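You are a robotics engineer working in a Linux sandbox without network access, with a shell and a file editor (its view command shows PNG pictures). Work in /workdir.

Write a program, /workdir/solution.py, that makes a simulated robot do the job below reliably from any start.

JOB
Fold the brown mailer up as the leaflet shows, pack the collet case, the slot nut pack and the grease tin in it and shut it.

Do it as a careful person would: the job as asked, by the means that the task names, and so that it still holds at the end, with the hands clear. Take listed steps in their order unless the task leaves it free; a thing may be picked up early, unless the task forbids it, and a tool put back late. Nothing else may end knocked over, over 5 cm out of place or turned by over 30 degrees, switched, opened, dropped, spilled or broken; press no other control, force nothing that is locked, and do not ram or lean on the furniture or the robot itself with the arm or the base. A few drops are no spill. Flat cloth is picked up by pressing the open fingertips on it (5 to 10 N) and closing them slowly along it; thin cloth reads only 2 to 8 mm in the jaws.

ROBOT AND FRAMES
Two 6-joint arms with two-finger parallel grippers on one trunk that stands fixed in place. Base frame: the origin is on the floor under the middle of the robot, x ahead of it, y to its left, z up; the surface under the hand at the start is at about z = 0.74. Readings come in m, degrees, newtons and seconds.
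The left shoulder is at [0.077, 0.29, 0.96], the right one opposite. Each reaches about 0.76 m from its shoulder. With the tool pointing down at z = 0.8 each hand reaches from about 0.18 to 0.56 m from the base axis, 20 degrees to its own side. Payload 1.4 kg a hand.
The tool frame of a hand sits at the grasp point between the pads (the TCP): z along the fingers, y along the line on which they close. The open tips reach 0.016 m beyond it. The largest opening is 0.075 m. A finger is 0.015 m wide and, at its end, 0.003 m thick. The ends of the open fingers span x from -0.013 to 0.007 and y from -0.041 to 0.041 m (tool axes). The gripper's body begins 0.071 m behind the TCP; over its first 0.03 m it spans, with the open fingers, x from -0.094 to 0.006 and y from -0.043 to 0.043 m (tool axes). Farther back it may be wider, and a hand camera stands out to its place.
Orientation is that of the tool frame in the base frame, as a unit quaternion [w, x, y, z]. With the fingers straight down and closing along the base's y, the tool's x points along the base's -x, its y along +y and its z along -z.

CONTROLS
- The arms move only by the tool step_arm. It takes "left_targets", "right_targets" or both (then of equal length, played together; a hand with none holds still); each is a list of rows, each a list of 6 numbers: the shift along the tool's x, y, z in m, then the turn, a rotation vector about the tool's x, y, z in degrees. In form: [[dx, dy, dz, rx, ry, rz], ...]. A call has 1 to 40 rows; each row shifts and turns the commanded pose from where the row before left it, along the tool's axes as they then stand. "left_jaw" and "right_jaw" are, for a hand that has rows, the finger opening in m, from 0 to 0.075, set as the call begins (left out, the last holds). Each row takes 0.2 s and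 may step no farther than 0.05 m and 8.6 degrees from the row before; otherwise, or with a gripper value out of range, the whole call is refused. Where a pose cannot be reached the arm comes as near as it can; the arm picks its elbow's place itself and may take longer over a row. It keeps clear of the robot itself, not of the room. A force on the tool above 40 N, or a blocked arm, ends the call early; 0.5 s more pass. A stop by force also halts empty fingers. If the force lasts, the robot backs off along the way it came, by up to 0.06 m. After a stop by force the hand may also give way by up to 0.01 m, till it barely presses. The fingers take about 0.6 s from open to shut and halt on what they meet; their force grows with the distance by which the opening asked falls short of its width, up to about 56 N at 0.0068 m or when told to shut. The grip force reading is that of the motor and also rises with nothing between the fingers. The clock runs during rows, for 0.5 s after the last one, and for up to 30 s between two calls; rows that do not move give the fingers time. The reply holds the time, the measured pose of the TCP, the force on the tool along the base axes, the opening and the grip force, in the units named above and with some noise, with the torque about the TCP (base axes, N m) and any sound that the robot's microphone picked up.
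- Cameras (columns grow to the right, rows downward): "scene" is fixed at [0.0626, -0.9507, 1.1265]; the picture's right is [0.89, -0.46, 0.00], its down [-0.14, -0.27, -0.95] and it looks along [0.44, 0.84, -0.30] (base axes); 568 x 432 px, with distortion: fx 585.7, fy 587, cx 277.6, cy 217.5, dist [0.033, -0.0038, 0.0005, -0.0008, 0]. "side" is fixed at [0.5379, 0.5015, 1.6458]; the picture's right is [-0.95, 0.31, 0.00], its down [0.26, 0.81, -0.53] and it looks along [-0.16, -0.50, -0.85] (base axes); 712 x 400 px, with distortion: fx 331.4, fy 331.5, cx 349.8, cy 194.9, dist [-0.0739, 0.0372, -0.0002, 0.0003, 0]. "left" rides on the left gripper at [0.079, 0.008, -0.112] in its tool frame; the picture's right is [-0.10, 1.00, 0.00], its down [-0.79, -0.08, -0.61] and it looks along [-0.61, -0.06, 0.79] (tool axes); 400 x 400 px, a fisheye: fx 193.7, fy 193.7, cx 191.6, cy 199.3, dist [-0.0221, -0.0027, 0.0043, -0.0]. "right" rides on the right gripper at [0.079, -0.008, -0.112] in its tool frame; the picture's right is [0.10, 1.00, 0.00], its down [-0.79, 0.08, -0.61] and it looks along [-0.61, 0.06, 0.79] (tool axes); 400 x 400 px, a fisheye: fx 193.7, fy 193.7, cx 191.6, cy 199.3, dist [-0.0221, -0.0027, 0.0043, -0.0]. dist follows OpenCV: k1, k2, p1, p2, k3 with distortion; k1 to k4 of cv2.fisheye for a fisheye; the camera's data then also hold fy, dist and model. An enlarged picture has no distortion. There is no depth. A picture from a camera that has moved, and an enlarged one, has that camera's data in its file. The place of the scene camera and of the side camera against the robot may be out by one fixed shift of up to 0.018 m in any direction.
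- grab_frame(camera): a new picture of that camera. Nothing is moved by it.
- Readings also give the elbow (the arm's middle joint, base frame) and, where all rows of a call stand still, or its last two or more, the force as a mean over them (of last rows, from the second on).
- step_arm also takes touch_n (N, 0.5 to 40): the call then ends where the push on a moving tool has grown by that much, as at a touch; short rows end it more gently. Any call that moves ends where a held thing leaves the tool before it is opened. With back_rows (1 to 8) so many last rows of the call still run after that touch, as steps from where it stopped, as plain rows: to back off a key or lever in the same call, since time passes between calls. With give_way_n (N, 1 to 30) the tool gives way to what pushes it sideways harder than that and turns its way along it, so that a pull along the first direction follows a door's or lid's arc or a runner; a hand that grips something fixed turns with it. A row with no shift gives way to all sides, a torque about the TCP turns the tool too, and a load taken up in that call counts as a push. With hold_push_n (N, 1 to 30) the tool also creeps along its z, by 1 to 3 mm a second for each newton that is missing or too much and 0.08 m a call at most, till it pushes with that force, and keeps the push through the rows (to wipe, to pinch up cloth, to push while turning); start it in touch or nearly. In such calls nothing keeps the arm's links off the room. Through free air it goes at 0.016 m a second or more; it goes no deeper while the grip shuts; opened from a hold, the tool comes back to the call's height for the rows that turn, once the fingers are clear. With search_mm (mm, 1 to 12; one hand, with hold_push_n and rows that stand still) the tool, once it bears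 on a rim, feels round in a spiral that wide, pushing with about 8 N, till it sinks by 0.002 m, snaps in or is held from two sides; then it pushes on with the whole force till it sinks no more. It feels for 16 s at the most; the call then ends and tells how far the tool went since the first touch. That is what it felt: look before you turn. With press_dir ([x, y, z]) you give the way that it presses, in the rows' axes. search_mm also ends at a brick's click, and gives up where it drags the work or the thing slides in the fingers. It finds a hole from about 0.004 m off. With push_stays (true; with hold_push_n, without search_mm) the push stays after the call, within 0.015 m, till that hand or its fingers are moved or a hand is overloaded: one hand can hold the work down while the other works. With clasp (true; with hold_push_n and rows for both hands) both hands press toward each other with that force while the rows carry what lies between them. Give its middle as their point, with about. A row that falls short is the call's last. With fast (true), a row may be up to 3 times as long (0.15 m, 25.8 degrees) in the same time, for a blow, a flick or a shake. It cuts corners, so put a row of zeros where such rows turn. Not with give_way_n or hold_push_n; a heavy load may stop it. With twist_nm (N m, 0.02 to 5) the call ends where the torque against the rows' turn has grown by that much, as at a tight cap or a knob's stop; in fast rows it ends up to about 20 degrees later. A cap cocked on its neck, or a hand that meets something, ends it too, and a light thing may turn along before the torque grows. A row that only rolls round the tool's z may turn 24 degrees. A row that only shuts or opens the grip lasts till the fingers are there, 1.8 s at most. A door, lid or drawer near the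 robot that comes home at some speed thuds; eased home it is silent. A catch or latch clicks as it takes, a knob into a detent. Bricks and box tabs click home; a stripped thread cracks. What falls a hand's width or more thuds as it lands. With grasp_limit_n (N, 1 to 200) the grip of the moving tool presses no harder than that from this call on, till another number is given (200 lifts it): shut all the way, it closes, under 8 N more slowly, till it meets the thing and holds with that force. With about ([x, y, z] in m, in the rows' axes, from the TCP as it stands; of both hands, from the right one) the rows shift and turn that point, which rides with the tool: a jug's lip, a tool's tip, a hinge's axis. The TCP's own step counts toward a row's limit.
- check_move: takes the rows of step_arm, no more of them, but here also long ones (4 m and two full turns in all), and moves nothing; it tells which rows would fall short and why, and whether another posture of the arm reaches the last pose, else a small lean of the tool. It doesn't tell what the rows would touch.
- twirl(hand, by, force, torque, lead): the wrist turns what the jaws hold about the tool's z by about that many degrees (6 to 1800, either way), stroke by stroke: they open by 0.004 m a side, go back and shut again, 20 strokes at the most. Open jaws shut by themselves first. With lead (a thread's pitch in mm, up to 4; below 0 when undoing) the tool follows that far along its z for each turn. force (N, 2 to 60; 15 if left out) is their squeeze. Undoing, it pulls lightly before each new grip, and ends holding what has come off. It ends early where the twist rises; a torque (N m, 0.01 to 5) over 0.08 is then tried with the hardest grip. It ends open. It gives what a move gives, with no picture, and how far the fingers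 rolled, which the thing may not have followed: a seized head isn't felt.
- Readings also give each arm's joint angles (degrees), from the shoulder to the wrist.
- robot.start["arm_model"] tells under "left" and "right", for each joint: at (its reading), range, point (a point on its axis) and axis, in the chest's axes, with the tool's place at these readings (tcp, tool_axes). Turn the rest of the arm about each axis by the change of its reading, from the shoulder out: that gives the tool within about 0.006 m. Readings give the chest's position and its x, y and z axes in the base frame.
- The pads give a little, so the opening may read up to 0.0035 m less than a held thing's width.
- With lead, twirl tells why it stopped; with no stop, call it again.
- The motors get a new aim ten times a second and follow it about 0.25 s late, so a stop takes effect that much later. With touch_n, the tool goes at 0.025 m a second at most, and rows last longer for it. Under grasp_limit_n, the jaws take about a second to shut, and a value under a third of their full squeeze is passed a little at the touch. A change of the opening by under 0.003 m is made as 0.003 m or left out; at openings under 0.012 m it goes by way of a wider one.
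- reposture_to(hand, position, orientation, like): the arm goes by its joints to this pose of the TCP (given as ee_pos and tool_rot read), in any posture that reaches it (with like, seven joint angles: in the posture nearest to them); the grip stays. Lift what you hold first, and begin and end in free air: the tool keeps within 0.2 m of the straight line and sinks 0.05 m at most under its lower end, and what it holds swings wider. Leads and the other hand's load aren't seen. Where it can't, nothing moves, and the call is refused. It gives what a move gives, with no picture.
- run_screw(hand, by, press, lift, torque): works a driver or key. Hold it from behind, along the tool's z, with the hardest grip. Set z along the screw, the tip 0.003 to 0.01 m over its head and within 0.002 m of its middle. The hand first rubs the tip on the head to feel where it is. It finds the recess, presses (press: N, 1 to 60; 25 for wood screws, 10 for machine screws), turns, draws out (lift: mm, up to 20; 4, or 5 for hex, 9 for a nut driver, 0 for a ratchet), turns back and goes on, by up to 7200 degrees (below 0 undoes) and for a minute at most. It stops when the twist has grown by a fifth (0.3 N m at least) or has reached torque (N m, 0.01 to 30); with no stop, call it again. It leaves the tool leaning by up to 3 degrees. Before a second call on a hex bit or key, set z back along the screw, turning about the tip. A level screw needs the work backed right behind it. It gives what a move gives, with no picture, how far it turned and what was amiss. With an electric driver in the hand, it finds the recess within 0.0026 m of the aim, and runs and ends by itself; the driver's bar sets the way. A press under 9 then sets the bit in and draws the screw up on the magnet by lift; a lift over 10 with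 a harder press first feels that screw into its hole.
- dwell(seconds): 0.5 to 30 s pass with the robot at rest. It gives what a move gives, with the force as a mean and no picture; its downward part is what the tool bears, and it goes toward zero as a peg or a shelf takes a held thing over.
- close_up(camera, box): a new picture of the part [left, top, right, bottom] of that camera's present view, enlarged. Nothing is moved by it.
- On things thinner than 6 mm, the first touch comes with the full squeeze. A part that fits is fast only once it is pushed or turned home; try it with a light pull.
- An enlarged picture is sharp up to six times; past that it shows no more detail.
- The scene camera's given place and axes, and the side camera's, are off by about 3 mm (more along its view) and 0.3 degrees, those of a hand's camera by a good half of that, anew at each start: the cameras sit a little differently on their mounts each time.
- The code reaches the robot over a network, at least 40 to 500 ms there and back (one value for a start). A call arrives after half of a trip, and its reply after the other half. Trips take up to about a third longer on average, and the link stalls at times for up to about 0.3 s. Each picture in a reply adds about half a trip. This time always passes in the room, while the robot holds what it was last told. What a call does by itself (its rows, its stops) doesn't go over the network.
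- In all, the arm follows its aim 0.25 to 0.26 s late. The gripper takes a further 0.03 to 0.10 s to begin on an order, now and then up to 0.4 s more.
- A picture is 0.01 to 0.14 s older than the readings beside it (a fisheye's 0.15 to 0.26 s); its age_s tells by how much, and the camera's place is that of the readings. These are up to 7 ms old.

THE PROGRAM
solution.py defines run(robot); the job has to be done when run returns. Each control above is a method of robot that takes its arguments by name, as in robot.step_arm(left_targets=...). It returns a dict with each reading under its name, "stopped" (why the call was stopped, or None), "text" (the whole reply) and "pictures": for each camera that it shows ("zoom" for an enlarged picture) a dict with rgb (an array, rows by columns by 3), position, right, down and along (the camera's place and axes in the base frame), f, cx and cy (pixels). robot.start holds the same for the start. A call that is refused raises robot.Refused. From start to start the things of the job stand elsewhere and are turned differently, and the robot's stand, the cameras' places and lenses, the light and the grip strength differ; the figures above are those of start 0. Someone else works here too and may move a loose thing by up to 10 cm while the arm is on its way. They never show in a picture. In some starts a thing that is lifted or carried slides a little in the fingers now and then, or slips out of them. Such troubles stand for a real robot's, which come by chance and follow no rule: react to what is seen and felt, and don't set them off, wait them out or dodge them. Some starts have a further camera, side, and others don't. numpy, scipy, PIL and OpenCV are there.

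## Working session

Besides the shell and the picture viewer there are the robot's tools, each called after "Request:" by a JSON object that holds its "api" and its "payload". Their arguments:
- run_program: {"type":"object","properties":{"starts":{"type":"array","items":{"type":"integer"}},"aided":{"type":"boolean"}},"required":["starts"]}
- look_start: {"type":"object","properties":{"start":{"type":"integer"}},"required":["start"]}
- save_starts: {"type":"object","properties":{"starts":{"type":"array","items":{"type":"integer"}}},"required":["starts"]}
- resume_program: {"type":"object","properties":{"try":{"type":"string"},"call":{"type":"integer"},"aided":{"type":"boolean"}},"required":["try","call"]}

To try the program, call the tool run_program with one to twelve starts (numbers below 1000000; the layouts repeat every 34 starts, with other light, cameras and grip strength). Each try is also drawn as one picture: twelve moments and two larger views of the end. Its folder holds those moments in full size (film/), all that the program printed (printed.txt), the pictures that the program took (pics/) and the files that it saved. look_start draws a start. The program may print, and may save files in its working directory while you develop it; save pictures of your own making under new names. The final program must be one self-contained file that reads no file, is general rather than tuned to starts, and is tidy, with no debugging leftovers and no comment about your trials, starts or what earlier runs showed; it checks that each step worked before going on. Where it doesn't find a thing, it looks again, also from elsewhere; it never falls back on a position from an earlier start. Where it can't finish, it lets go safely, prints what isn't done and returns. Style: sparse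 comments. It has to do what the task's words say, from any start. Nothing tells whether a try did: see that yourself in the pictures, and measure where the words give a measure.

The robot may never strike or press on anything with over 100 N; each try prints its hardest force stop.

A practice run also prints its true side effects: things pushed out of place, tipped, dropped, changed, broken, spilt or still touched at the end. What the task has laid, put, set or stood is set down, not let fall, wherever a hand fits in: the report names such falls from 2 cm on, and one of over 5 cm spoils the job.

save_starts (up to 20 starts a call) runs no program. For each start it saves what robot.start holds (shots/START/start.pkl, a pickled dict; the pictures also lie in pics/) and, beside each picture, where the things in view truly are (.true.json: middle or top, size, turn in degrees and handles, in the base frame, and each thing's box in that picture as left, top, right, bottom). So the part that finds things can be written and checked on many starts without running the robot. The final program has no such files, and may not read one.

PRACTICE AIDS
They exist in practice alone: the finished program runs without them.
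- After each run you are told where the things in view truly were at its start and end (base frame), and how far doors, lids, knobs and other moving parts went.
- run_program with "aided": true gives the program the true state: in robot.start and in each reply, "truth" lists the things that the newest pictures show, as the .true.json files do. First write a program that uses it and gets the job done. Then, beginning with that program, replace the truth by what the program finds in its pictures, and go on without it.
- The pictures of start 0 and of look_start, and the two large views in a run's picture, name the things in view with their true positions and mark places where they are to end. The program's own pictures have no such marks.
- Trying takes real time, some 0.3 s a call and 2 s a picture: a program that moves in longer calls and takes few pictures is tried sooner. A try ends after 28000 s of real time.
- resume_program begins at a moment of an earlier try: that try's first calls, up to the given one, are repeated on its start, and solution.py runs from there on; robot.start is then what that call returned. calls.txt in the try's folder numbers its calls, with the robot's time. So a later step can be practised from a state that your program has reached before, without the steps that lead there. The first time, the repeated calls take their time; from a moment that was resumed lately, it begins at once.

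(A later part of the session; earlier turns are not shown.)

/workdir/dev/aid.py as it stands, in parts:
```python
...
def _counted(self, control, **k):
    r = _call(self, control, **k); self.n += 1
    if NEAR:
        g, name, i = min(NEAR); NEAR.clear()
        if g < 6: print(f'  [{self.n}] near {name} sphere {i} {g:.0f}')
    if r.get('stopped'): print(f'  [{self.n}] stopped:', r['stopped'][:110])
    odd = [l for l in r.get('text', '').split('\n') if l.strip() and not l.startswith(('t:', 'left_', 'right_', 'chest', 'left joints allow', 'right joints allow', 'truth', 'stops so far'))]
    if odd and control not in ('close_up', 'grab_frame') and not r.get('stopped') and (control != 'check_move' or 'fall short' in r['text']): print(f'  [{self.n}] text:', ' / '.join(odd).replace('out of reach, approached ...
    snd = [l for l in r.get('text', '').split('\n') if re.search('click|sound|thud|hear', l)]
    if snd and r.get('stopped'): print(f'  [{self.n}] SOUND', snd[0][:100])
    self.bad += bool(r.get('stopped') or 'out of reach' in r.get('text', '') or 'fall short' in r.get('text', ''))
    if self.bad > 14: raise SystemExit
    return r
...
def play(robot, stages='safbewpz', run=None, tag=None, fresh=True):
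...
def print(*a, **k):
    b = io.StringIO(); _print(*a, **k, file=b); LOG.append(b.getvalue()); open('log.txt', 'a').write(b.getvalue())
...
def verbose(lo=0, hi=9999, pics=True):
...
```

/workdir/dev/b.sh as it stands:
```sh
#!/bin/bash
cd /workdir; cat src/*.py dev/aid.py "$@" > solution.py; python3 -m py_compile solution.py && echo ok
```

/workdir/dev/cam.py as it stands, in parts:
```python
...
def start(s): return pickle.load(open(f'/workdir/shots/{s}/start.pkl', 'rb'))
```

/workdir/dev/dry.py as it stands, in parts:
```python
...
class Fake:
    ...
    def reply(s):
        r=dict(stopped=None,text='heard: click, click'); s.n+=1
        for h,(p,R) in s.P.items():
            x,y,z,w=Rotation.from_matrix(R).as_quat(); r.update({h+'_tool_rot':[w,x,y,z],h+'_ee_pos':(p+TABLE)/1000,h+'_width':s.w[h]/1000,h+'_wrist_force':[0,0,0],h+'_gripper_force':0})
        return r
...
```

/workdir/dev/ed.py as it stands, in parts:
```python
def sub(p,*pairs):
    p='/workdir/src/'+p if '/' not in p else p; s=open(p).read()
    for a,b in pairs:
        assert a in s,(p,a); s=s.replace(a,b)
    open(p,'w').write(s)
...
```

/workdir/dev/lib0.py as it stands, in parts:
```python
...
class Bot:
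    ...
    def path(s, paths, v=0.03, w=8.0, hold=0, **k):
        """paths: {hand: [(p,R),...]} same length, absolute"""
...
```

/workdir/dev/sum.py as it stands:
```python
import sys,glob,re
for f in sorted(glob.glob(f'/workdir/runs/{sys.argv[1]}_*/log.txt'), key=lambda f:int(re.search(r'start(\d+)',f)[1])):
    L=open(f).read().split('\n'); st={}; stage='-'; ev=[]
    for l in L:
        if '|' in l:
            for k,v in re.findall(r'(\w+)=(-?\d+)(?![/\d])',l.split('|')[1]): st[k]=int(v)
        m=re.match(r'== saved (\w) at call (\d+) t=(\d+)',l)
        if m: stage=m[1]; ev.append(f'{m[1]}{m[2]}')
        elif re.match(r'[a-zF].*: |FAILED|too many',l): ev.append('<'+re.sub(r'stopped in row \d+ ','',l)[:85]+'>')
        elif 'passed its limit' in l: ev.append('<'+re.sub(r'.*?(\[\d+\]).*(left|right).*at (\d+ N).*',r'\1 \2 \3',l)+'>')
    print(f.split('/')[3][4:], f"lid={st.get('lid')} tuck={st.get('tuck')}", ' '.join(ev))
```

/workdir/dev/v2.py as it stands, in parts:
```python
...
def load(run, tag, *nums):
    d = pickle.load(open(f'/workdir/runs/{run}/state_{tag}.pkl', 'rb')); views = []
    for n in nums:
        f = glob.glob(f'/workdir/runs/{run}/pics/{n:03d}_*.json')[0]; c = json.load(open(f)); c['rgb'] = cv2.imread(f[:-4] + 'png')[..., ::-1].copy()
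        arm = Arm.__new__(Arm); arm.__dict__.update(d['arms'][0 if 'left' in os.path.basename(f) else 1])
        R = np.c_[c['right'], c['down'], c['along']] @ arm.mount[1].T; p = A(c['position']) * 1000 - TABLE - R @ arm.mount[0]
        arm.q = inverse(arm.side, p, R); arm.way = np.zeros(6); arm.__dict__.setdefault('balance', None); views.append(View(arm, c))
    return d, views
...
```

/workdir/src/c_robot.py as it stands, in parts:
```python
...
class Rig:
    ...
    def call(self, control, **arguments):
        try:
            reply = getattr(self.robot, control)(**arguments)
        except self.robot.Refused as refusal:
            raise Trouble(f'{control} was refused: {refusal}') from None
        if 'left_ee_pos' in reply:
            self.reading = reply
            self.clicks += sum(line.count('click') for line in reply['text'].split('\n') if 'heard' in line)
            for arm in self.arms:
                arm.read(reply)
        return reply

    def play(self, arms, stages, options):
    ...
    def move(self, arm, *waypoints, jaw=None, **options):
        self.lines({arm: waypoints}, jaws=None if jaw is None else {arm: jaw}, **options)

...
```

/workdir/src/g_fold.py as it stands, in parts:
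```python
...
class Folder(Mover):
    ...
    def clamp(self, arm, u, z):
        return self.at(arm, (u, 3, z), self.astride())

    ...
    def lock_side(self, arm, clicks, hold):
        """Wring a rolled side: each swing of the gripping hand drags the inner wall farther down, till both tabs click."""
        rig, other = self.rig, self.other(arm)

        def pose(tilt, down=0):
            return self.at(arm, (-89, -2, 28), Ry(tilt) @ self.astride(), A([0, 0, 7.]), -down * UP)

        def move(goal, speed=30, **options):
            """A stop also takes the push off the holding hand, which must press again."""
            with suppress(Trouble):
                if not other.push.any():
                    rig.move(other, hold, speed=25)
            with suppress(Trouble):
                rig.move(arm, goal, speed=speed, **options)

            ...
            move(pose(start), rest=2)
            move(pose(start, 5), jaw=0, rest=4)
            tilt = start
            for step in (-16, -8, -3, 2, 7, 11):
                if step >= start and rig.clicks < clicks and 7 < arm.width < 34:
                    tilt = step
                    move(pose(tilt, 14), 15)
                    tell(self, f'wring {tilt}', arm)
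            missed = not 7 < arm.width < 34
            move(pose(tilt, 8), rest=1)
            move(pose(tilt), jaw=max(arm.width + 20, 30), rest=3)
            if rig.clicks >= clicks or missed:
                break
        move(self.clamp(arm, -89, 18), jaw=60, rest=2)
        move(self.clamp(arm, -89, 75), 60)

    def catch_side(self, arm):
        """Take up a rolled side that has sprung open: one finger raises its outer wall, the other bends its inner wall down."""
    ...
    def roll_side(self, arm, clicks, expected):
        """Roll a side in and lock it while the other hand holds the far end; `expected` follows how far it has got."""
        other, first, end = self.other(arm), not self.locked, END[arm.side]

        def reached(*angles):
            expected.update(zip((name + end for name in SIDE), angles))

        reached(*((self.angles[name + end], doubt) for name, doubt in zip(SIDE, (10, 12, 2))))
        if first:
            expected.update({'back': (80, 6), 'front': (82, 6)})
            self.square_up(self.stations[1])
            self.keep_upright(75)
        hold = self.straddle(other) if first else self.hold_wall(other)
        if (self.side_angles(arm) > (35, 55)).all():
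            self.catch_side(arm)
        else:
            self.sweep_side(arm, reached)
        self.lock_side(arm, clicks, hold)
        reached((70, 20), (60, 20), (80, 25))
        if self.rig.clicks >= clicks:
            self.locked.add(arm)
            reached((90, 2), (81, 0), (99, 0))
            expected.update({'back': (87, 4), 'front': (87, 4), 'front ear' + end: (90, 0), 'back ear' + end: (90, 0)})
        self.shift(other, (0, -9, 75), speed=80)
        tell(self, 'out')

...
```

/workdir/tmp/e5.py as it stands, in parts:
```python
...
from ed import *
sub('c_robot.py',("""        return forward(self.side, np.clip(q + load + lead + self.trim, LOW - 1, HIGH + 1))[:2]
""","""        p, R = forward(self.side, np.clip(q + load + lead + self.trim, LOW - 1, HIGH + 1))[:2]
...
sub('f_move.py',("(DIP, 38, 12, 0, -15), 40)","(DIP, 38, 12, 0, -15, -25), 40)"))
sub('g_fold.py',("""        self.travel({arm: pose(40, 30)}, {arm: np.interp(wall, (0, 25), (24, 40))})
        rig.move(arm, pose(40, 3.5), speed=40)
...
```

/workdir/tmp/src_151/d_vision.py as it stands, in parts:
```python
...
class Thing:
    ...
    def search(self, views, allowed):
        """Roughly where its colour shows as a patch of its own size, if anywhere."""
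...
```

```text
truly, at the start (base frame, m): brown mailer middle [0.283, -0.072, 0.741], turned -112.0 degrees; collet case middle [0.224, -0.449, 0.75], turned -112.0 degrees; brown mailer inside top [0.287, -0.074, 0.743], turned -112.0 degrees; slot nut pack middle [0.312, -0.319, 0.751], turned -54.0 degrees; grease tin middle [0.291, 0.329, 0.749], turned 121.0 degrees; brown mailer right back ear middle [0.315, -0.207, 0.741], turned to 0.0 degrees (shut 90.0, open 0.0); brown mailer front wall middle [0.209, -0.042, 0.741], turned to 0.0 degrees (shut 90.0, open 0.0); brown mailer left outer wall middle [0.328, 0.039, 0.741], turned to -0.0 degrees (shut 90.0, open 0.0); brown mailer left front ear middle [0.252, 0.063, 0.741], turned to -0.0 degrees (shut 90.0, open 0.0); brown mailer right inner wall middle [0.217, -0.238, 0.741], turned to 0.0 degrees (shut 90.0, open 0.0); brown mailer right wall top middle [0.227, -0.211, 0.741], turned to 0.0 degrees (shut 90.0, open 0.0); brown mailer right outer wall middle [0.239, -0.184, 0.741], turned to -0.0 degrees (shut 90.0, open 0.0); brown mailer right lid wing middle [0.395, -0.226, 0.741], turned to 0.0 degrees (shut 90.0, open 0.0); brown mailer left wall top middle [0.339, 0.067, 0.741], turned to 0.0 degrees (shut 90.0, open 0.0); brown mailer back wall middle [0.358, -0.102, 0.741], turned to -0.0 degrees (shut 90.0, open 0.0); brown mailer left back ear middle [0.399, 0.004, 0.741], turned to 0.0 degrees (shut 90.0, open 0.0)
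truly, at the end (base frame, m): brown mailer middle [0.408, 0.041, 0.741], turned -89.0 degrees; collet case middle [0.404, -0.011, 0.753], turned 2.0 degrees; brown mailer inside top [0.412, 0.041, 0.743], turned -89.0 degrees; slot nut pack middle [0.399, 0.094, 0.754], turned -4.0 degrees; grease tin middle [0.393, 0.044, 0.752], turned -179.0 degrees; brown mailer left wall top middle [0.406, 0.131, 0.795], turned to 82.7 degrees (shut 90.0, open 0.0); leaflet middle [0.5, -0.502, 0.873], turned -87.0 degrees; brown mailer left front ear middle [0.375, 0.131, 0.767], turned to 89.5 degrees (shut 90.0, open 0.0); brown mailer left outer wall middle [0.406, 0.135, 0.768], turned to 89.5 degrees (shut 90.0, open 0.0); brown mailer left inner wall middle [0.406, 0.128, 0.769], turned to 96.5 degrees (shut 90.0, open 0.0); brown mailer left lid wing middle [0.406, 0.124, 0.773], turned to 88.8 degrees (shut 90.0, open 0.0); brown mailer left back ear middle [0.436, 0.132, 0.766], turned to 89.5 degrees (shut 90.0, open 0.0); brown mailer right wall top middle [0.41, -0.049, 0.795], turned to 90.4 degrees (shut 90.0, open 0.0); brown mailer right outer wall middle [0.41, -0.052, 0.768], turned to 89.5 degrees (shut 90.0, open 0.0); brown mailer lid middle [0.408, 0.041, 0.792], turned to 91.1 degrees (shut 90.0, open 0.0); brown mailer right inner wall middle [0.41, -0.045, 0.768], turned to 88.9 degrees (shut 90.0, open 0.0)
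truly, parts that move: brown mailer right back ear turns from 90 (shut) to 0 (open) degrees: 0 at the start, -1.4 to 132.5 on the way, 89.5 at the end; brown mailer front wall turns from 90 (shut) to 0 (open) degrees: 0 at the start, 0 to 139 on the way, 89.1 at the end; brown mailer left outer wall turns from 90 (shut) to 0 (open) degrees: -0 at the start, -3 to 90.7 on the way, 89.5 at the end; brown mailer left front ear turns from 90 (shut) to 0 (open) degrees: -0 at the start, -3.2 to 146.1 on the way, 89.5 at the end; brown mailer right inner wall turns from 90 (shut) to 0 (open) degrees: 0 at the start, 0 to 109.4 on the way, 88.9 at the end; brown mailer right wall top turns from 90 (shut) to 0 (open) degrees: 0 at the start, 0 to 91.9 on the way, 90.4 at the end; brown mailer right outer wall turns from 90 (shut) to 0 (open) degrees: -0 at the start, -0.2 to 90.5 on the way, 89.5 at the end; brown mailer right lid wing turns from 90 (shut) to 0 (open) degrees: 0 at the start, 0 to 90.1 on the way, 88.7 at the end
[903] off | 408,41 y-88.8 t0 
[907] seen [398.4  35.1 -89.7] err [-9.6 -5.9 -0.9] lid=91/84 topL=83/74 innerL=96/101 topR=90/79 innerR=89/100
== saved z at call 907 t=1184

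start 276: the program ran to its end; ended at 3583 s after 3150 calls; force stops 0; side effects: none; picture: runs/154_start276/film.png
truly, at the start (base frame, m): brown mailer middle [0.405, 0.03, 0.741], turned 28.0 degrees; collet case middle [0.373, -0.226, 0.75], turned 2.0 degrees; brown mailer inside top [0.403, 0.033, 0.743], turned 28.0 degrees; slot nut pack middle [0.225, -0.219, 0.751], turned 157.0 degrees; grease tin middle [0.267, 0.38, 0.749], turned -174.0 degrees; brown mailer left front ear middle [0.342, -0.093, 0.741], turned to -0.0 degrees (shut 90.0, open 0.0); brown mailer left wall top middle [0.272, -0.041, 0.741], turned to 0.0 degrees (shut 90.0, open 0.0); brown mailer left inner wall middle [0.246, -0.054, 0.741], turned to 0.0 degrees (shut 90.0, open 0.0); brown mailer left outer wall middle [0.299, -0.027, 0.741], turned to -0.0 degrees (shut 90.0, open 0.0); brown mailer lid middle [0.33, 0.17, 0.741], turned to -0.0 degrees (shut 90.0, open 0.0); brown mailer back wall middle [0.367, 0.101, 0.741], turned to -0.0 degrees (shut 90.0, open 0.0); brown mailer left lid wing middle [0.24, 0.124, 0.741], turned to 0.0 degrees (shut 90.0, open 0.0); brown mailer left back ear middle [0.267, 0.046, 0.741], turned to 0.0 degrees (shut 90.0, open 0.0); brown mailer tuck flap middle [0.294, 0.237, 0.741], turned to -0.0 degrees (shut 90.0, open 0.0); brown mailer front wall middle [0.442, -0.041, 0.741], turned to 0.0 degrees (shut 90.0, open 0.0); brown mailer right lid wing middle [0.419, 0.219, 0.741], turned to 0.0 degrees (shut 90.0, open 0.0)
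truly, at the end (base frame, m): brown mailer middle [0.352, 0.13, 0.742], turned -90.0 degrees; collet case middle [0.266, -0.351, 0.75], turned 69.0 degrees; brown mailer inside top [0.356, 0.13, 0.743], turned -90.0 degrees; slot nut pack middle [0.225, -0.219, 0.751], turned 157.0 degrees; grease tin middle [0.267, 0.38, 0.749], turned -174.0 degrees; brown mailer right lid wing middle [0.408, 0.029, 0.848], turned to 0.1 degrees (shut 90.0, open 0.0); brown mailer left lid wing middle [0.407, 0.231, 0.848], turned to -1.1 degrees (shut 90.0, open 0.0); brown mailer left wall top middle [0.351, 0.22, 0.794], turned to 93.2 degrees (shut 90.0, open 0.0); brown mailer right wall top middle [0.352, 0.039, 0.794], turned to 95.1 degrees (shut 90.0, open 0.0); brown mailer tuck flap middle [0.409, 0.13, 0.922], turned to 0.0 degrees (shut 90.0, open 0.0); brown mailer right back ear middle [0.383, 0.04, 0.767], turned to 89.5 degrees (shut 90.0, open 0.0); brown mailer left outer wall middle [0.351, 0.223, 0.768], turned to 89.5 degrees (shut 90.0, open 0.0); brown mailer right outer wall middle [0.352, 0.036, 0.768], turned to 89.5 degrees (shut 90.0, open 0.0); brown mailer left inner wall middle [0.351, 0.216, 0.768], turned to 86.0 degrees (shut 90.0, open 0.0); brown mailer left front ear middle [0.321, 0.22, 0.767], turned to 89.5 degrees (shut 90.0, open 0.0); brown mailer left back ear middle [0.382, 0.22, 0.767], turned to 89.5 degrees (shut 90.0, open 0.0)
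truly, parts that move: brown mailer left front ear turns from 90 (shut) to 0 (open) degrees: -0 at the start, -3.5 to 144.8 on the way, 89.5 at the end; brown mailer left wall top turns from 90 (shut) to 0 (open) degrees: 0 at the start, -0.5 to 98.6 on the way, 93.2 at the end; brown mailer left inner wall turns from 90 (shut) to 0 (open) degrees: 0 at the start, -0.4 to 106.5 on the way, 86 at the end; brown mailer left outer wall turns from 90 (shut) to 0 (open) degrees: -0 at the start, -1.6 to 90.7 on the way, 89.5 at the end; brown mailer lid turns from 90 (shut) to 0 (open) degrees: -0 at the start, -1.5 to 5.3 on the way, -1.4 at the end; brown mailer back wall turns from 90 (shut) to 0 (open) degrees: -0 at the start, -0 to 90.3 on the way, 89.4 at the end; brown mailer left lid wing turns from 90 (shut) to 0 (open) degrees: 0 at the start, -7.4 to 39.8 on the way, -1.1 at the end; brown mailer left back ear turns from 90 (shut) to 0 (open) degrees: 0 at the start, -4.2 to 131.9 on the way, 89.5 at the end
[3150] seen [337.1 133.2 -88.7] err [-14.9   3.2   1. ] lid=-2/2 feL=90/83 beL=90/81 topL=93/62 innerL=86/49 topR=95/78
FAILED Trouble('rolling a side wall in failed') [('fold_sides', 1768), ('attempt', 1002)]
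[3150]  | 352,130 y-89.7 t0

start 279: the program ran to its end; ended at 1214 s after 900 calls; force stops 0; side effects: none; picture: runs/154_start279/film.png
truly, at the start (base frame, m): brown mailer middle [0.259, 0.145, 0.741], turned -93.0 degrees; collet case middle [0.298, -0.142, 0.75], turned 0.0 degrees; brown mailer inside top [0.263, 0.145, 0.743], turned -93.0 degrees; slot nut pack middle [0.473, -0.068, 0.751], turned -118.0 degrees; grease tin middle [0.419, 0.348, 0.749], turned -87.0 degrees; brown mailer right inner wall middle [0.25, -0.034, 0.741], turned to 0.0 degrees (shut 90.0, open 0.0); brown mailer right wall top middle [0.251, -0.004, 0.741], turned to 0.0 degrees (shut 90.0, open 0.0); brown mailer right outer wall middle [0.253, 0.025, 0.741], turned to -0.0 degrees (shut 90.0, open 0.0); brown mailer right back ear middle [0.332, 0.028, 0.741], turned to 0.0 degrees (shut 90.0, open 0.0); brown mailer right front ear middle [0.174, 0.036, 0.741], turned to -0.0 degrees (shut 90.0, open 0.0); brown mailer left back ear middle [0.344, 0.254, 0.741], turned to 0.0 degrees (shut 90.0, open 0.0); brown mailer left outer wall middle [0.265, 0.265, 0.741], turned to -0.0 degrees (shut 90.0, open 0.0); brown mailer right lid wing middle [0.414, 0.036, 0.741], turned to 0.0 degrees (shut 90.0, open 0.0); brown mailer left wall top middle [0.267, 0.295, 0.741], turned to 0.0 degrees (shut 90.0, open 0.0); brown mailer back wall middle [0.34, 0.141, 0.741], turned to -0.0 degrees (shut 90.0, open 0.0); brown mailer left lid wing middle [0.425, 0.238, 0.741], turned to 0.0 degrees (shut 90.0, open 0.0)
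truly, at the end (base frame, m): brown mailer middle [0.41, 0.021, 0.741], turned -93.0 degrees; slot nut pack middle [0.407, 0.067, 0.754], turned 176.0 degrees; grease tin middle [0.4, 0.013, 0.752], turned -91.0 degrees; brown mailer left wall top middle [0.414, 0.111, 0.795], turned to 82.2 degrees (shut 90.0, open 0.0); leaflet middle [0.546, -0.435, 0.873], turned -90.0 degrees; brown mailer left front ear middle [0.383, 0.112, 0.767], turned to 89.5 degrees (shut 90.0, open 0.0); brown mailer left outer wall middle [0.414, 0.114, 0.768], turned to 89.5 degrees (shut 90.0, open 0.0); brown mailer left inner wall middle [0.414, 0.107, 0.769], turned to 97.0 degrees (shut 90.0, open 0.0); brown mailer left lid wing middle [0.414, 0.103, 0.773], turned to 88.8 degrees (shut 90.0, open 0.0); brown mailer left back ear middle [0.444, 0.109, 0.766], turned to 89.5 degrees (shut 90.0, open 0.0); brown mailer right wall top middle [0.405, -0.069, 0.794], turned to 91.0 degrees (shut 90.0, open 0.0); brown mailer right front ear middle [0.374, -0.068, 0.767], turned to 89.5 degrees (shut 90.0, open 0.0); brown mailer right outer wall middle [0.405, -0.073, 0.768], turned to 89.5 degrees (shut 90.0, open 0.0); brown mailer right inner wall middle [0.405, -0.066, 0.768], turned to 88.3 degrees (shut 90.0, open 0.0); brown mailer lid middle [0.41, 0.021, 0.792], turned to 91.2 degrees (shut 90.0, open 0.0); brown mailer front wall middle [0.355, 0.024, 0.768], turned to 89.1 degrees (shut 90.0, open 0.0)
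truly, parts that move: brown mailer right inner wall turns from 90 (shut) to 0 (open) degrees: 0 at the start, 0 to 109.9 on the way, 88.3 at the end; brown mailer right wall top turns from 90 (shut) to 0 (open) degrees: 0 at the start, 0 to 92.6 on the way, 91 at the end; brown mailer right outer wall turns from 90 (shut) to 0 (open) degrees: -0 at the start, -0 to 90.5 on the way, 89.5 at the end; brown mailer right back ear turns from 90 (shut) to 0 (open) degrees: 0 at the start, -0.8 to 134.3 on the way, 89.5 at the end; brown mailer right front ear turns from 90 (shut) to 0 (open) degrees: -0 at the start, -10.3 to 142.8 on the way, 89.5 at the end; brown mailer left back ear turns from 90 (shut) to 0 (open) degrees: 0 at the start, -4.4 to 134.2 on the way, 89.5 at the end; brown mailer left outer wall turns from 90 (shut) to 0 (open) degrees: -0 at the start, -0.9 to 90.7 on the way, 89.5 at the end; brown mailer right lid wing turns from 90 (shut) to 0 (open) degrees: 0 at the start, 0 to 91.5 on the way, 88.8 at the end
[888] off | 410,21 y-92.8 t0 
[892] seen [398.6  34.  -91.2] err [-11.4  13.    1.7] lid=91/83 topR=91/77 innerR=88/100
== saved z at call 892 t=1205

start 294: the program ran to its end; ended at 1112 s after 974 calls; force stops 1, the hardest at 40 N; side effects: none; picture: runs/154_start294/film.png
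truly, at the start (base frame, m): brown mailer middle [0.352, 0.064, 0.741], turned -93.0 degrees; collet case middle [0.297, -0.332, 0.75], turned 36.0 degrees; brown mailer inside top [0.356, 0.064, 0.743], turned -93.0 degrees; slot nut pack middle [0.28, -0.157, 0.751], turned -6.0 degrees; grease tin middle [0.47, 0.344, 0.749], turned 100.0 degrees; brown mailer right inner wall middle [0.344, -0.115, 0.741], turned to 0.0 degrees (shut 90.0, open 0.0); brown mailer right wall top middle [0.345, -0.085, 0.741], turned to 0.0 degrees (shut 90.0, open 0.0); brown mailer right outer wall middle [0.347, -0.055, 0.741], turned to -0.0 degrees (shut 90.0, open 0.0); brown mailer right front ear middle [0.268, -0.045, 0.741], turned to -0.0 degrees (shut 90.0, open 0.0); brown mailer left front ear middle [0.278, 0.181, 0.741], turned to -0.0 degrees (shut 90.0, open 0.0); brown mailer left outer wall middle [0.357, 0.184, 0.741], turned to -0.0 degrees (shut 90.0, open 0.0); brown mailer right back ear middle [0.426, -0.052, 0.741], turned to 0.0 degrees (shut 90.0, open 0.0); brown mailer front wall middle [0.272, 0.068, 0.741], turned to 0.0 degrees (shut 90.0, open 0.0); brown mailer left wall top middle [0.358, 0.214, 0.741], turned to 0.0 degrees (shut 90.0, open 0.0); brown mailer left inner wall middle [0.36, 0.243, 0.741], turned to 0.0 degrees (shut 90.0, open 0.0); brown mailer left back ear middle [0.436, 0.174, 0.741], turned to 0.0 degrees (shut 90.0, open 0.0)
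truly, at the end (base frame, m): brown mailer middle [0.399, 0.027, 0.741], turned -90.0 degrees; collet case middle [0.397, -0.025, 0.753], turned 2.0 degrees; slot nut pack middle [0.394, 0.081, 0.754], turned -4.0 degrees; grease tin middle [0.388, 0.03, 0.752], turned 99.0 degrees; leaflet middle [0.52, -0.312, 0.873], turned -111.0 degrees; brown mailer left wall top middle [0.399, 0.117, 0.795], turned to 82.5 degrees (shut 90.0, open 0.0); brown mailer left front ear middle [0.368, 0.117, 0.767], turned to 89.5 degrees (shut 90.0, open 0.0); brown mailer left outer wall middle [0.399, 0.121, 0.768], turned to 89.5 degrees (shut 90.0, open 0.0); brown mailer left inner wall middle [0.399, 0.114, 0.769], turned to 96.7 degrees (shut 90.0, open 0.0); brown mailer left lid wing middle [0.399, 0.11, 0.773], turned to 88.8 degrees (shut 90.0, open 0.0); brown mailer left back ear middle [0.428, 0.117, 0.766], turned to 89.5 degrees (shut 90.0, open 0.0); brown mailer right wall top middle [0.399, -0.063, 0.795], turned to 86.1 degrees (shut 90.0, open 0.0); brown mailer right front ear middle [0.369, -0.063, 0.767], turned to 89.5 degrees (shut 90.0, open 0.0); brown mailer right outer wall middle [0.399, -0.066, 0.768], turned to 89.5 degrees (shut 90.0, open 0.0); brown mailer right inner wall middle [0.399, -0.059, 0.769], turned to 93.2 degrees (shut 90.0, open 0.0); brown mailer right lid wing middle [0.4, -0.055, 0.773], turned to 88.8 degrees (shut 90.0, open 0.0)
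truly, parts that move: brown mailer right inner wall turns from 90 (shut) to 0 (open) degrees: 0 at the start, -0.2 to 116.6 on the way, 93.2 at the end; brown mailer right wall top turns from 90 (shut) to 0 (open) degrees: 0 at the start, -0.3 to 87.7 on the way, 86.1 at the end; brown mailer right outer wall turns from 90 (shut) to 0 (open) degrees: -0 at the start, -0.2 to 90.5 on the way, 89.5 at the end; brown mailer right front ear turns from 90 (shut) to 0 (open) degrees: -0 at the start, -9.7 to 140.8 on the way, 89.5 at the end; brown mailer left front ear turns from 90 (shut) to 0 (open) degrees: -0 at the start, -5.3 to 148 on the way, 89.5 at the end; brown mailer left outer wall turns from 90 (shut) to 0 (open) degrees: -0 at the start, -2.7 to 90.6 on the way, 89.5 at the end; brown mailer right back ear turns from 90 (shut) to 0 (open) degrees: 0 at the start, -1.2 to 132.6 on the way, 89.5 at the end; brown mailer front wall turns from 90 (shut) to 0 (open) degrees: 0 at the start, 0 to 139.4 on the way, 89.1 at the end
[962] off | 399,27 y-90.0 t0 
[966] seen [395.6  33.8 -89.3] err [-3.4  6.8  0.7] lid=91/83 topR=86/80 innerR=93/99
== saved z at call 966 t=1104
```

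```bash
cd /workdir && python3 dev/sum.py 154 | cut -c1-420; grep -n "click\|seen\|saved\|sprung\|: " runs/154_start276/log.txt | sed -n '/saved e/,$p' | cut -c1-170 | head -40
```

```text
start239 lid=91 tuck=88 s61 a123 f174 b241 e387 w623 <picking up the collet case: a pose is out of reach> <carrying the collet case: a pose is out of reach> p843 z939
start244 lid=91 tuck=88 s61 a115 f166 b233 e313 w537 p660 z752
start246 lid=91 tuck=88 s55 a197 <[230] right 40 N> <raising the front wall: (right hand): the force on the tool passed its limit at 40 N > f248 b311 e466 w732 p861 z957
start251 lid=91 tuck=88 s61 <bringing the mailer into place: a finger slips off the edge> a201 f252 b319 e438 w682 p809 z905
start263 lid=91 tuck=88 s58 a92 f143 b204 e304 w570 p763 z857
start266 lid=91 tuck=88 s55 <bringing the mailer into place: a finger slips off the edge> a227 <[266] right 40 N> <raising the front wall: (right hand): the force on the tool passed its limit at 40 N > f284 b353 e453 w687 <picking up the grease tin: the grease tin is not in the hand> p843 z937
start269 lid=91 tuck=88 s61 a151 f196 b261 e347 w563 <carrying the slot nut pack: (right hand): the held thing left the tool; the commanded> p718 z812
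start273 lid=91 tuck=88 s61 a123 f170 b237 e390 w690 <carrying the collet case: a pose is out of reach> p893 z981
start274 lid=91 tuck=88 s58 a92 f141 b212 e396 w630 p819 z907
start276 lid=-2 tuck=None s61 <bringing the mailer into place: a finger slips off the edge> a185 f230 b297 e401 <FAILED Trouble('rolling a side wall in failed') [('fold_sides', 1768), ('attempt', 10>
start279 lid=91 tuck=88 s55 a175 <raising the front wall: the finger slips off the edge> f256 b323 e425 w663 <picking up the slot nut pack: the slot nut pack is not in the hand> p814 z892
start294 lid=91 tuck=88 s61 a143 <[176] right 40 N> <raising the front wall: (right hand): the force on the tool passed its limit at 40 N > f194 b257 e357 w689 <picking up the collet case: a pose is out of reach> p876 z966
69:== saved e at call 401 t=596
89:  [479] text: heard: click, click
92:[503] seen [374.9 105.7 -87.9] err [-13.1   3.7   0.9] topR=78/81
203:[911] seen [374.  105.5 -87.7] err [-13.    4.5   0.5] lid=0/3 beL=90/78 topL=93/64 innerL=86/48 topR=95/81 innerR=84/99
305:[1285] seen [359.5 123.4 -90.8] err [-13.5   4.4   0.4] feL=90/83 beL=90/79 topL=93/56 innerL=86/79 topR=93/80
407:[1659] seen [355.6 125.  -90.5] err [-14.4   4.    0.7] feL=90/83 beL=90/80 topL=93/55 innerL=86/78 topR=95/80
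509:[2031] seen [352.4 126.9 -90. ] err [-14.6   3.9   0.9] feL=90/84 beL=90/82 topL=93/54 innerL=86/78 topR=95/80
611:[2403] seen [348.8 128.2 -89.7] err [-14.2   3.2   0.9] feL=90/83 beL=90/81 outerL=90/86 topL=93/57 innerL=86/79 topR=95/79
713:[2778] seen [341.1 130.7 -89.6] err [-14.9   3.7   0.9] lid=-2/2 feL=90/83 beL=90/82 topL=92/64 innerL=87/49 topR=94/79
815:[3150] seen [337.1 133.2 -88.7] err [-14.9   3.2   1. ] lid=-2/2 feL=90/83 beL=90/81 topL=93/62 innerL=86/49 topR=95/78
```

```bash
cd /workdir && sed -n '93,135p;196,212p' runs/154_start276/log.txt | cut -c1-170; grep -c "" runs/154_start276/printed.txt; grep -n "text:" runs/154_start2{39,73,94}/log.txt | grep -v click | cut -c1-330
```

```text
[511] wall held at [-85  -1  54] F [  0   1 -15] w0.0 | 388,102 y-88.8 t0 topR=80 innerR=99
[519] prised 24 r50/54 at [-196   -1   21] F [7 0 0] w52.2 | 388,100 y-88.5 t0 outerL=5 topL=8 innerL=7 topR=85 innerR=95
[521] prised 53 r51/54 at [-181   -1   40] F [ 4  0 -1] w52.2 | 388,100 y-88.5 t0 outerL=0 topL=33 innerL=16
[523] let go | 388,100 y-88.8 t0 topL=13 innerL=3
[529] under at [-191   -3    4] F [ 1 -1  0] w31.8 | 388,100 y-88.5 t0 topR=87 innerR=94
[531] scooped | 388,100 y-88.8 t0 outerL=17 topL=14 topR=92 innerR=88
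[543] (90, 20, 10, 20, 36, 22, 1.5, 31, 0) at [-77  -3  90] F [2 0 1] w21.8 | 388,100 y-88.8 t0 feL=89 outerL=89 topL=24 innerL=8
[545] (90, 38, 17, 12, 38, 50, 3, 20, 0) at [-71  -4  76] F [ 1 -1 -4] w50.0 | 388,100 y-88.8 t0 beL=90 outerL=90 topL=38 innerL=14
[547] (90, 66, 17, 8, 38, 60, 4.5, 17, 1.4) at [-63  -4  63] F [ 0 -1 -4] w59.9 | 388,100 y-88.8 t0 topL=66
[549] (90, 82, 22, 4, 38, 60, 6, 18, 1.8) at [-69  -5  52] F [ 1  2 -5] w59.9 | 388,100 y-88.8 t0 beL=89 outerL=83 topL=93 innerL=15
[551] (90, 80, 20, 4, 38, 60, 3, 18, 1.8) at [-67  -4  55] F [ 0  0 -1] w59.9 | 388,100 y-88.8 t0 innerL=11
[553] (90, 86, 42, 0, 38, 60, 3.5, 34, 1.5) at [-57  -3  36] F [ 1  0 -4] w59.9 | 388,100 y-88.8 t0 outerL=88 topL=99 innerL=29
[555] (90, 88, 58, 0, 36, 56, 3, 42, 1) at [-63  -2  22] F [-1  2 -4] w55.9 | 388,100 y-88.8 t0 innerL=49
[563] wring -16 at [-84  -1  19] F [  1   0 -12] w20.0 | 388,100 y-88.6 t0 innerL=61
[565] wring -8 at [-83  -1  20] F [  1   1 -13] w19.2 | 388,100 y-88.6 t0 
[567] wring -3 at [-83  -2  21] F [  4   2 -17] w18.9 | 388,100 y-88.6 t0 
[569] wring 2 at [-83  -1  20] F [  3   4 -21] w19.2 | 388,100 y-88.6 t0 
[571] wring 7 at [-81  -1  20] F [  6   4 -20] w20.0 | 388,100 y-88.8 t0 feL=92 beL=92 outerL=90 topL=92 innerL=68
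[573] wring 11 at [-81  -1  20] F [ 11   5 -23] w21.1 | 388,100 y-88.8 t0 feL=94 beL=94
[583] wring -8 at [-86  -1  19] F [  0  -1 -14] w15.9 | 388,100 y-88.8 t0 feL=89 beL=89 outerL=89 topL=82 innerL=85 topR=94 innerR=87
[585] wring -3 at [-85  -1  19] F [  2   3 -17] w15.5 | 388,100 y-88.8 t0 
[587] wring 2 at [-84  -1  19] F [  3   3 -18] w15.5 | 388,100 y-88.8 t0 outerL=90 topL=77 innerL=91
[589] wring 7 at [-88  -1  18] F [  5   0 -15] w9.2 | 388,100 y-88.5 t0 back=86 topL=74 innerL=106
[591] wring 11 at [-88   0  18] F [  7   3 -19] w11.1 | 388,100 y-88.5 t0 topL=79 innerL=101
[601] wring -8 at [-88  -3  17] F [-9 -4 -9] w11.1 | 388,101 y-88.5 t0 front=89 back=89 topL=82 innerL=97
[603] wring -3 at [-90  -2  16] F [ -3   1 -14] w9.2 | 388,101 y-88.5 t0 topL=89 innerL=91
[605] wring 2 at [-89  -2  16] F [  1   2 -15] w8.9 | 388,101 y-88.5 t0 topL=90
[607] wring 7 at [-89  -2  16] F [  6   2 -16] w9.2 | 388,101 y-88.5 t0 topL=93 innerL=88
[609] wring 11 at [-89  -2  16] F [  9   3 -17] w10.7 | 388,101 y-88.5 t0 topL=95 innerL=86
[619] wring -16 at [-89   0  18] F [ -5   2 -15] w15.2 | 388,102 y-88.5 t0 topL=96 innerL=84
[621] wring -8 at [-90  -1  18] F [-5 -2 -8] w10.7 | 388,102 y-88.5 t0 
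[623] wring -3 at [-90  -1  17] F [ -3   2 -14] w9.2 | 388,101 y-88.5 t0 innerR=86
[625] wring 2 at [-88  -2  17] F [  1   1 -12] w8.9 | 388,101 y-88.5 t0 innerL=86
[627] wring 7 at [-89  -2  17] F [  7   4 -16] w9.2 | 388,101 y-88.5 t0 
[629] wring 11 at [-89  -2  17] F [  9   3 -17] w10.7 | 388,101 y-88.5 t0 
[639] wring -8 at [-89  -3  16] F [-7 -2 -9] w11.1 | 387,102 y-88.3 t0 innerL=84 topR=95
[641] wring -3 at [-90  -2  16] F [ -3   0 -11] w9.2 | 387,102 y-88.5 t0 
[643] wring 2 at [-88  -3  15] F [  1   0 -12] w8.9 | 387,101 y-88.5 t0 innerL=86
[645] wring 7 at [-89  -2  15] F [  5   1 -14] w9.2 | 387,101 y-88.5 t0 
[647] wring 11 at [-88  -3  15] F [  9   3 -16] w10.7 | 387,101 y-88.5 t0 
[657] wring -8 at [-89  -4  15] F [-8 -5 -8] w11.1 | 387,101 y-88.3 t0 innerL=84
[659] wring -3 at [-90  -3  15] F [ -4  -1 -10] w9.2 | 387,101 y-88.2 t0 
[661] wring 2 at [-88  -3  15] F [  2   0 -13] w8.9 | 387,101 y-88.5 t0 innerL=86 innerR=84
[871] wring 11 at [-89  -2  13] F [ 11   3 -16] w10.7 | 387,101 y-88.2 t0 
[881] wring -8 at [-88  -4  13] F [-8 -4 -9] w11.1 | 387,101 y-88.3 t0 innerL=84
[883] wring -3 at [-89  -3  12] F [ -2   0 -14] w8.9 | 387,101 y-88.3 t0 
[885] wring 2 at [-88  -3  12] F [  3   1 -14] w8.9 | 387,101 y-88.2 t0 innerL=86
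[887] wring 7 at [-88  -3  12] F [  7   2 -16] w9.2 | 387,101 y-88.2 t0 
[889] wring 11 at [-89  -3  12] F [ 10   4 -16] w11.1 | 387,101 y-88.2 t0 
[901] out | 387,101 y-88.2 t0 topL=93
[911] seen [374.  105.5 -87.7] err [-13.    4.5   0.5] lid=0/3 beL=90/78 topL=93/64 innerL=86/48 topR=95/81 innerR=84/99
[919] wall held at [-84   0  54] F [  2   0 -15] w0.0 | 387,119 y-86.9 t0 
[925] caught | 387,119 y-86.8 t0 
[927] caught | 387,119 y-86.9 t0 
[929] caught | 387,119 y-86.9 t0 
[937] wring -16 at [-106   -1   10] F [-6 -5 -8] w12.9 | 387,119 y-86.6 t0 topL=96 innerL=84 topR=94
[939] wring -8 at [-105   -2    9] F [-2 -3 -2] w9.2 | 386,119 y-86.5 t0 
[941] wring -3 at [-105   -3    9] F [  3  -1 -12] w8.5 | 386,119 y-86.5 t0 innerL=86
[943] wring 2 at [-105   -3    9] F [  8  -2 -10] w9.2 | 386,119 y-86.3 t0 
[945] wring 7 at [-105   -4   10] F [ 14   3 -16] w10.4 | 386,119 y-86.0 t0 topL=95
4
runs/154_start239/log.txt:139:  [631] text: right hand would fall short: row 4 (row 4: the arm would meet the robot's body; short by 0.003 m and 1.0 degrees; no clear posture reaches the last pose from here; it does with the tool turned by [-11
runs/154_start239/log.txt:147:  [696] text: right hand short: row 3 (row 3: joint 6 at its end (1 is at the shoulder); short by 0.007 m and 0.0 degrees)
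runs/154_start273/log.txt:162:  [752] text: right hand short: row 2 (row 2: joint 6 at its end (1 is at the shoulder); short by 0.007 m and 0.0 degrees)
runs/154_start294/log.txt:139:  [703] text: right hand would fall short: row 1, 2, 3, 4, 5 (row 1: the arm would meet the robot's body; short by 0.018 m and 3.0 degrees; no clear posture reaches the last pose from here; it does with the tool tu
runs/154_start294/log.txt:140:  [704] text: right hand would fall short: row 1 (row 1: the arm would meet the robot's body; short by 0.039 m and 3.0 degrees; no clear posture reaches the last pose from here; it does with the tool turned by [-9.
runs/154_start294/log.txt:142:  [706] text: right hand would fall short: row 1 (row 1: the arm would meet the robot's body; short by 0.011 m and 2.0 degrees; no clear posture reaches the last pose from here; it does with the tool turned by [-14
runs/154_start294/log.txt:143:  [707] text: right hand would fall short: row 1 (row 1: the arm would meet the robot's body; short by 0.011 m and 2.0 degrees; no clear posture reaches the last pose from here; it does with the tool turned by [-14
runs/154_start294/log.txt:144:  [708] text: right hand would fall short: row 1 (row 1: the arm would meet the robot's body; short by 0.011 m and 2.0 degrees; no clear posture reaches the last pose from here; it does with the tool turned by [-14
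runs/154_start294/log.txt:145:  [709] text: right hand would fall short: row 1 (row 1: the arm would meet the robot's body; short by 0.011 m and 2.0 degrees; no clear posture reaches the last pose from here; it does with the tool turned by [-14
```

```bash
cd /workdir && cat > dev/lock4.py <<'EOF'
import sys,glob,re
for run in sys.argv[1:]:
  for f in sorted(glob.glob(f'/workdir/runs/{run}_*/log.txt')):
    out=[]; rounds=[]; last=99
    for l in open(f):
        m=re.search(r'wring (-?\d+) .* w([\d.]+) \|',l)
        if m:
            t,w=int(m[1]),float(m[2])
            if t<=last: rounds.append(99)
            rounds[-1]=min(rounds[-1],w); last=t
        if 'click' in l: out.append('C'*l.count('click'))
        if re.match(r'\[\d+\] (out|seen)',l) and rounds: out.append(','.join(f'{w:.0f}' for w in rounds[:9])+' |'); rounds=[]; last=99
    print(f.split('/')[3], ' '.join(out)[:150])
EOF
python3 dev/lock4.py 151 154; sed -n '590,602p' runs/154_start276/calls.txt; sed -n '136,150p' runs/154_start294/log.txt | cut -c1-150;  sed -n '137,149p' runs/154_start239/log.txt | cut -c1-150
```

```text
151_start239 CC 8,8 | CC 19,8 |
151_start240 CC 9,9 | CC 19,9 |
151_start242 CC 9,9 | CC 19,9 |
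151_start243 CC 9,9,9,15 | CC 11 |
151_start244 CC 9,9 | CC 13 |
151_start245 CC 8,9 | CC 10 |
151_start246 
151_start251 CC 9,9 | CC 18,9 |
151_start260 CC 9,9,9 | CC 18,12 |
151_start263 
151_start266 CC 8 | CC 19,8 |
151_start269 CC 9,9 | CC 9 |
154_start239 CC 8,9 | CC 19,9 |
154_start244 CC 9,9 | CC 19 |
154_start246 CC 9,9 | CC 20,8 |
154_start251 CC 9,9 | CC 11,11 |
154_start263 CC 8,9 | CC 19,10 |
154_start266 CC 8 | CC 18,8 |
154_start269 CC 9,9 | CC 9 |
154_start273 CC 8,8,8,8 | CC 12,8 |
154_start274 CC 8 | CC 17,9 |
154_start276 CC 9 | 19,9,9,9,9,9,9,9,9 | 8,9,8,8,8,8,8,8,8 | 8,8,8,8,8,8,8,8,8 | 8,8,8,8,8,8,8,8,8 | 8,8,8,8,8,8,8,8,8 | 8,8,8,8,8,8,8,8,8 | 9,9,9,9,9,9,9,9,9 |
154_start279 CC 9 | CC 20,9 |
154_start294 CC 8,8,8,8,8 | CC 12,8 |
590 809.2 s check_move
591 810.6 s step_arm
592 810.9 s check_move
593 812.3 s step_arm
594 812.5 s check_move
595 814.6 s step_arm
596 814.9 s check_move
597 817.3 s step_arm
598 817.6 s check_move
599 820.6 s step_arm
600 821.0 s check_move
601 822.9 s step_arm
602 823.3 s check_move
== saved w at call 689 t=809
[689] collet case shown 97 | 395,27 y-90.3 t0 
[694] collet [ 294.5 -326.5] err [-2.5  5.5] 0
  [703] text: right hand would fall short: row 1, 2, 3, 4, 5 (row 1: the arm would meet the robot's body; short by 0.018 m and 3.0 degrees; no clear p
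  [704] text: right hand would fall short: row 1 (row 1: the arm would meet the robot's body; short by 0.039 m and 3.0 degrees; no clear posture reach
picking up the collet case: a pose is out of reach
  [706] text: right hand would fall short: row 1 (row 1: the arm would meet the robot's body; short by 0.011 m and 2.0 degrees; no clear posture reach
  [707] text: right hand would fall short: row 1 (row 1: the arm would meet the robot's body; short by 0.011 m and 2.0 degrees; no clear posture reach
  [708] text: right hand would fall short: row 1 (row 1: the arm would meet the robot's body; short by 0.011 m and 2.0 degrees; no clear posture reach
  [709] text: right hand would fall short: row 1 (row 1: the arm would meet the robot's body; short by 0.011 m and 2.0 degrees; no clear posture reach
[713] collet [ 295.5 -326.5] err [-1.5  5.5] 0
[724] collet [ 296.  -326.5] err [-1.   5.5] 1
[743] collet [ 257.5 -349. ] err [-1.5  4. ] 1
[747] seen [391.9  33.2 -90.1] err [-3.1  6.2  0.2] lid=1/4 topR=86/80
[747] collet case shown 69 | 395,27 y-90.3 t0 
[623] collet case shown 71 | 401,31 y-91.4 t0 
[630] collet [ 289.  -464.5] err [-6.   3.5] 1
  [631] text: right hand would fall short: row 4 (row 4: the arm would meet the robot's body; short by 0.003 m and 1.0 degrees; no clear posture reach
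picking up the collet case: a pose is out of reach
[637] collet [ 289.  -464.5] err [-6.   3.5] 0
[648] collet [ 290.5 -464.5] err [-4.5  3.5] 1
[671] collet [ 317.5 -425. ] err [-4.5  3. ] 1
[677] seen [392.7  32.8 -91.1] err [-8.3  1.8  0.3] lid=0/3 topR=89/80 innerR=90/99
[677] collet case shown 57 | 401,31 y-91.4 t0 
[684] collet [ 318. -425.] err [-4.  3.] -1
  [696] text: right hand short: row 3 (row 3: joint 6 at its end (1 is at the shoulder); short by 0.007 m and 0.0 degrees)
carrying the collet case: a pose is out of reach
[707] collet [ 345.2 -157.4] err [-6.8  2.6] -0
```

```bash
cd /workdir && cat > tmp/e.py <<'EOF'
import sys; sys.path.insert(0,'dev')
from ed import *
sub('c_robot.py',
("""        if 'left_ee_pos' in reply:
            self.reading = reply
            self.clicks += sum(line.count('click') for line in reply['text'].split('\\n') if 'heard' in line)
""", """        self.clicks += sum(line.count('click') for line in reply['text'].split('\\n') if 'heard' in line)
        if 'left_ee_pos' in reply:
            self.reading = reply
"""))
sub('g_fold.py',
("""        \"\"\"Wring a rolled side: each swing of the gripping hand drags the inner wall farther down, till both tabs click.\"\"\"
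        rig, other = self.rig, self.other(arm)
""", """        \"\"\"Wring a rolled side: each swing of the gripping hand drags the inner wall farther down, till both tabs click.

        A wall that has lain flat on the ears through eight swings counts as home too; the next look tells whether it stays.
        \"\"\"
        rig, other, flat_swings = self.rig, self.other(arm), 0
"""),
("""            missed = not 7 < arm.width < 34
""", """            missed = not 7 < arm.width < 34
            flat_swings += 7 < arm.width < 12.5
"""),
("            if rig.clicks >= clicks or missed:\n", "            if rig.clicks >= clicks or flat_swings == 8 or missed:\n"),
("""        move(self.clamp(arm, -89, 75), 60)
""", """        move(self.clamp(arm, -89, 75), 60)
        return rig.clicks >= clicks or flat_swings == 8
"""),
("""        self.lock_side(arm, clicks, hold)
        reached((70, 20), (60, 20), (80, 25))
        if self.rig.clicks >= clicks:
""", """        reached((70, 20), (60, 20), (80, 25))
        if self.lock_side(arm, clicks, hold):
"""))
sub('dev/aid.py', ("(control != 'check_move' or 'fall short' in r['text'])", "(control != 'check_move' or 'fall short' in r['text'] or 'heard' in r['text'])"))
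EOF
python3 tmp/e.py; cat > dev/x1.py <<'EOF'
def run(robot):
    verbose(680, 700, False); play(robot, 'p', '154_start239', 'w')
EOF
dev/b.sh dev/x1.py; python3 - <<'EOF'
import pickle
d=pickle.load(open('/workdir/shots/9/start.pkl','rb'))
print([ (j['range']) for j in d['arm_model']['right']['joints']] if 'joints' in d['arm_model']['right'] else d['arm_model']['right'])
EOF
```

```text
ok
{'at': [19.3, 17.85, 0.0, 90.05, 71.49, 89.51, 19.11], 'range': [[-148.0, 173.0], [-88.0, 118.0], [0.0, 0.0], [2.0, 175.0], [-88.0, 88.0], [2.0, 178.0], [-118.0, 118.0]], 'point': [[0.06, -0.3, -0.0409], [0.0789, -0.2934, 0.0], [0.0789, -0.2934, 0.0], [0.1552, -0.2666, 0.2513], [0.3927, -0.1835, 0.2331], [0.4307, -0.1702, 0.1595], [0.3937, -0.1828, 0.1238]], 'axis': [[0.0, 0.0, 1.0], [-0.3305, 0.9438, 0.0], [0.0, 0.0, 0.0], [-0.3305, 0.9438, 0.0], [-0.3305, 0.9438, 0.0], [-0.9437, -0.3305, -0.0107], [0.0072, 0.0117, -0.9999]], 'slides': [False, False, False, False, False, False, False], 'tcp': [0.3506, -0.1814, -0.0075], 'tool_axes': [[-1.0, -0.0033, -0.0072], [-0.0034, 0.9999, 0.0116], [0.0072, 0.0117, -0.9999]]}
```

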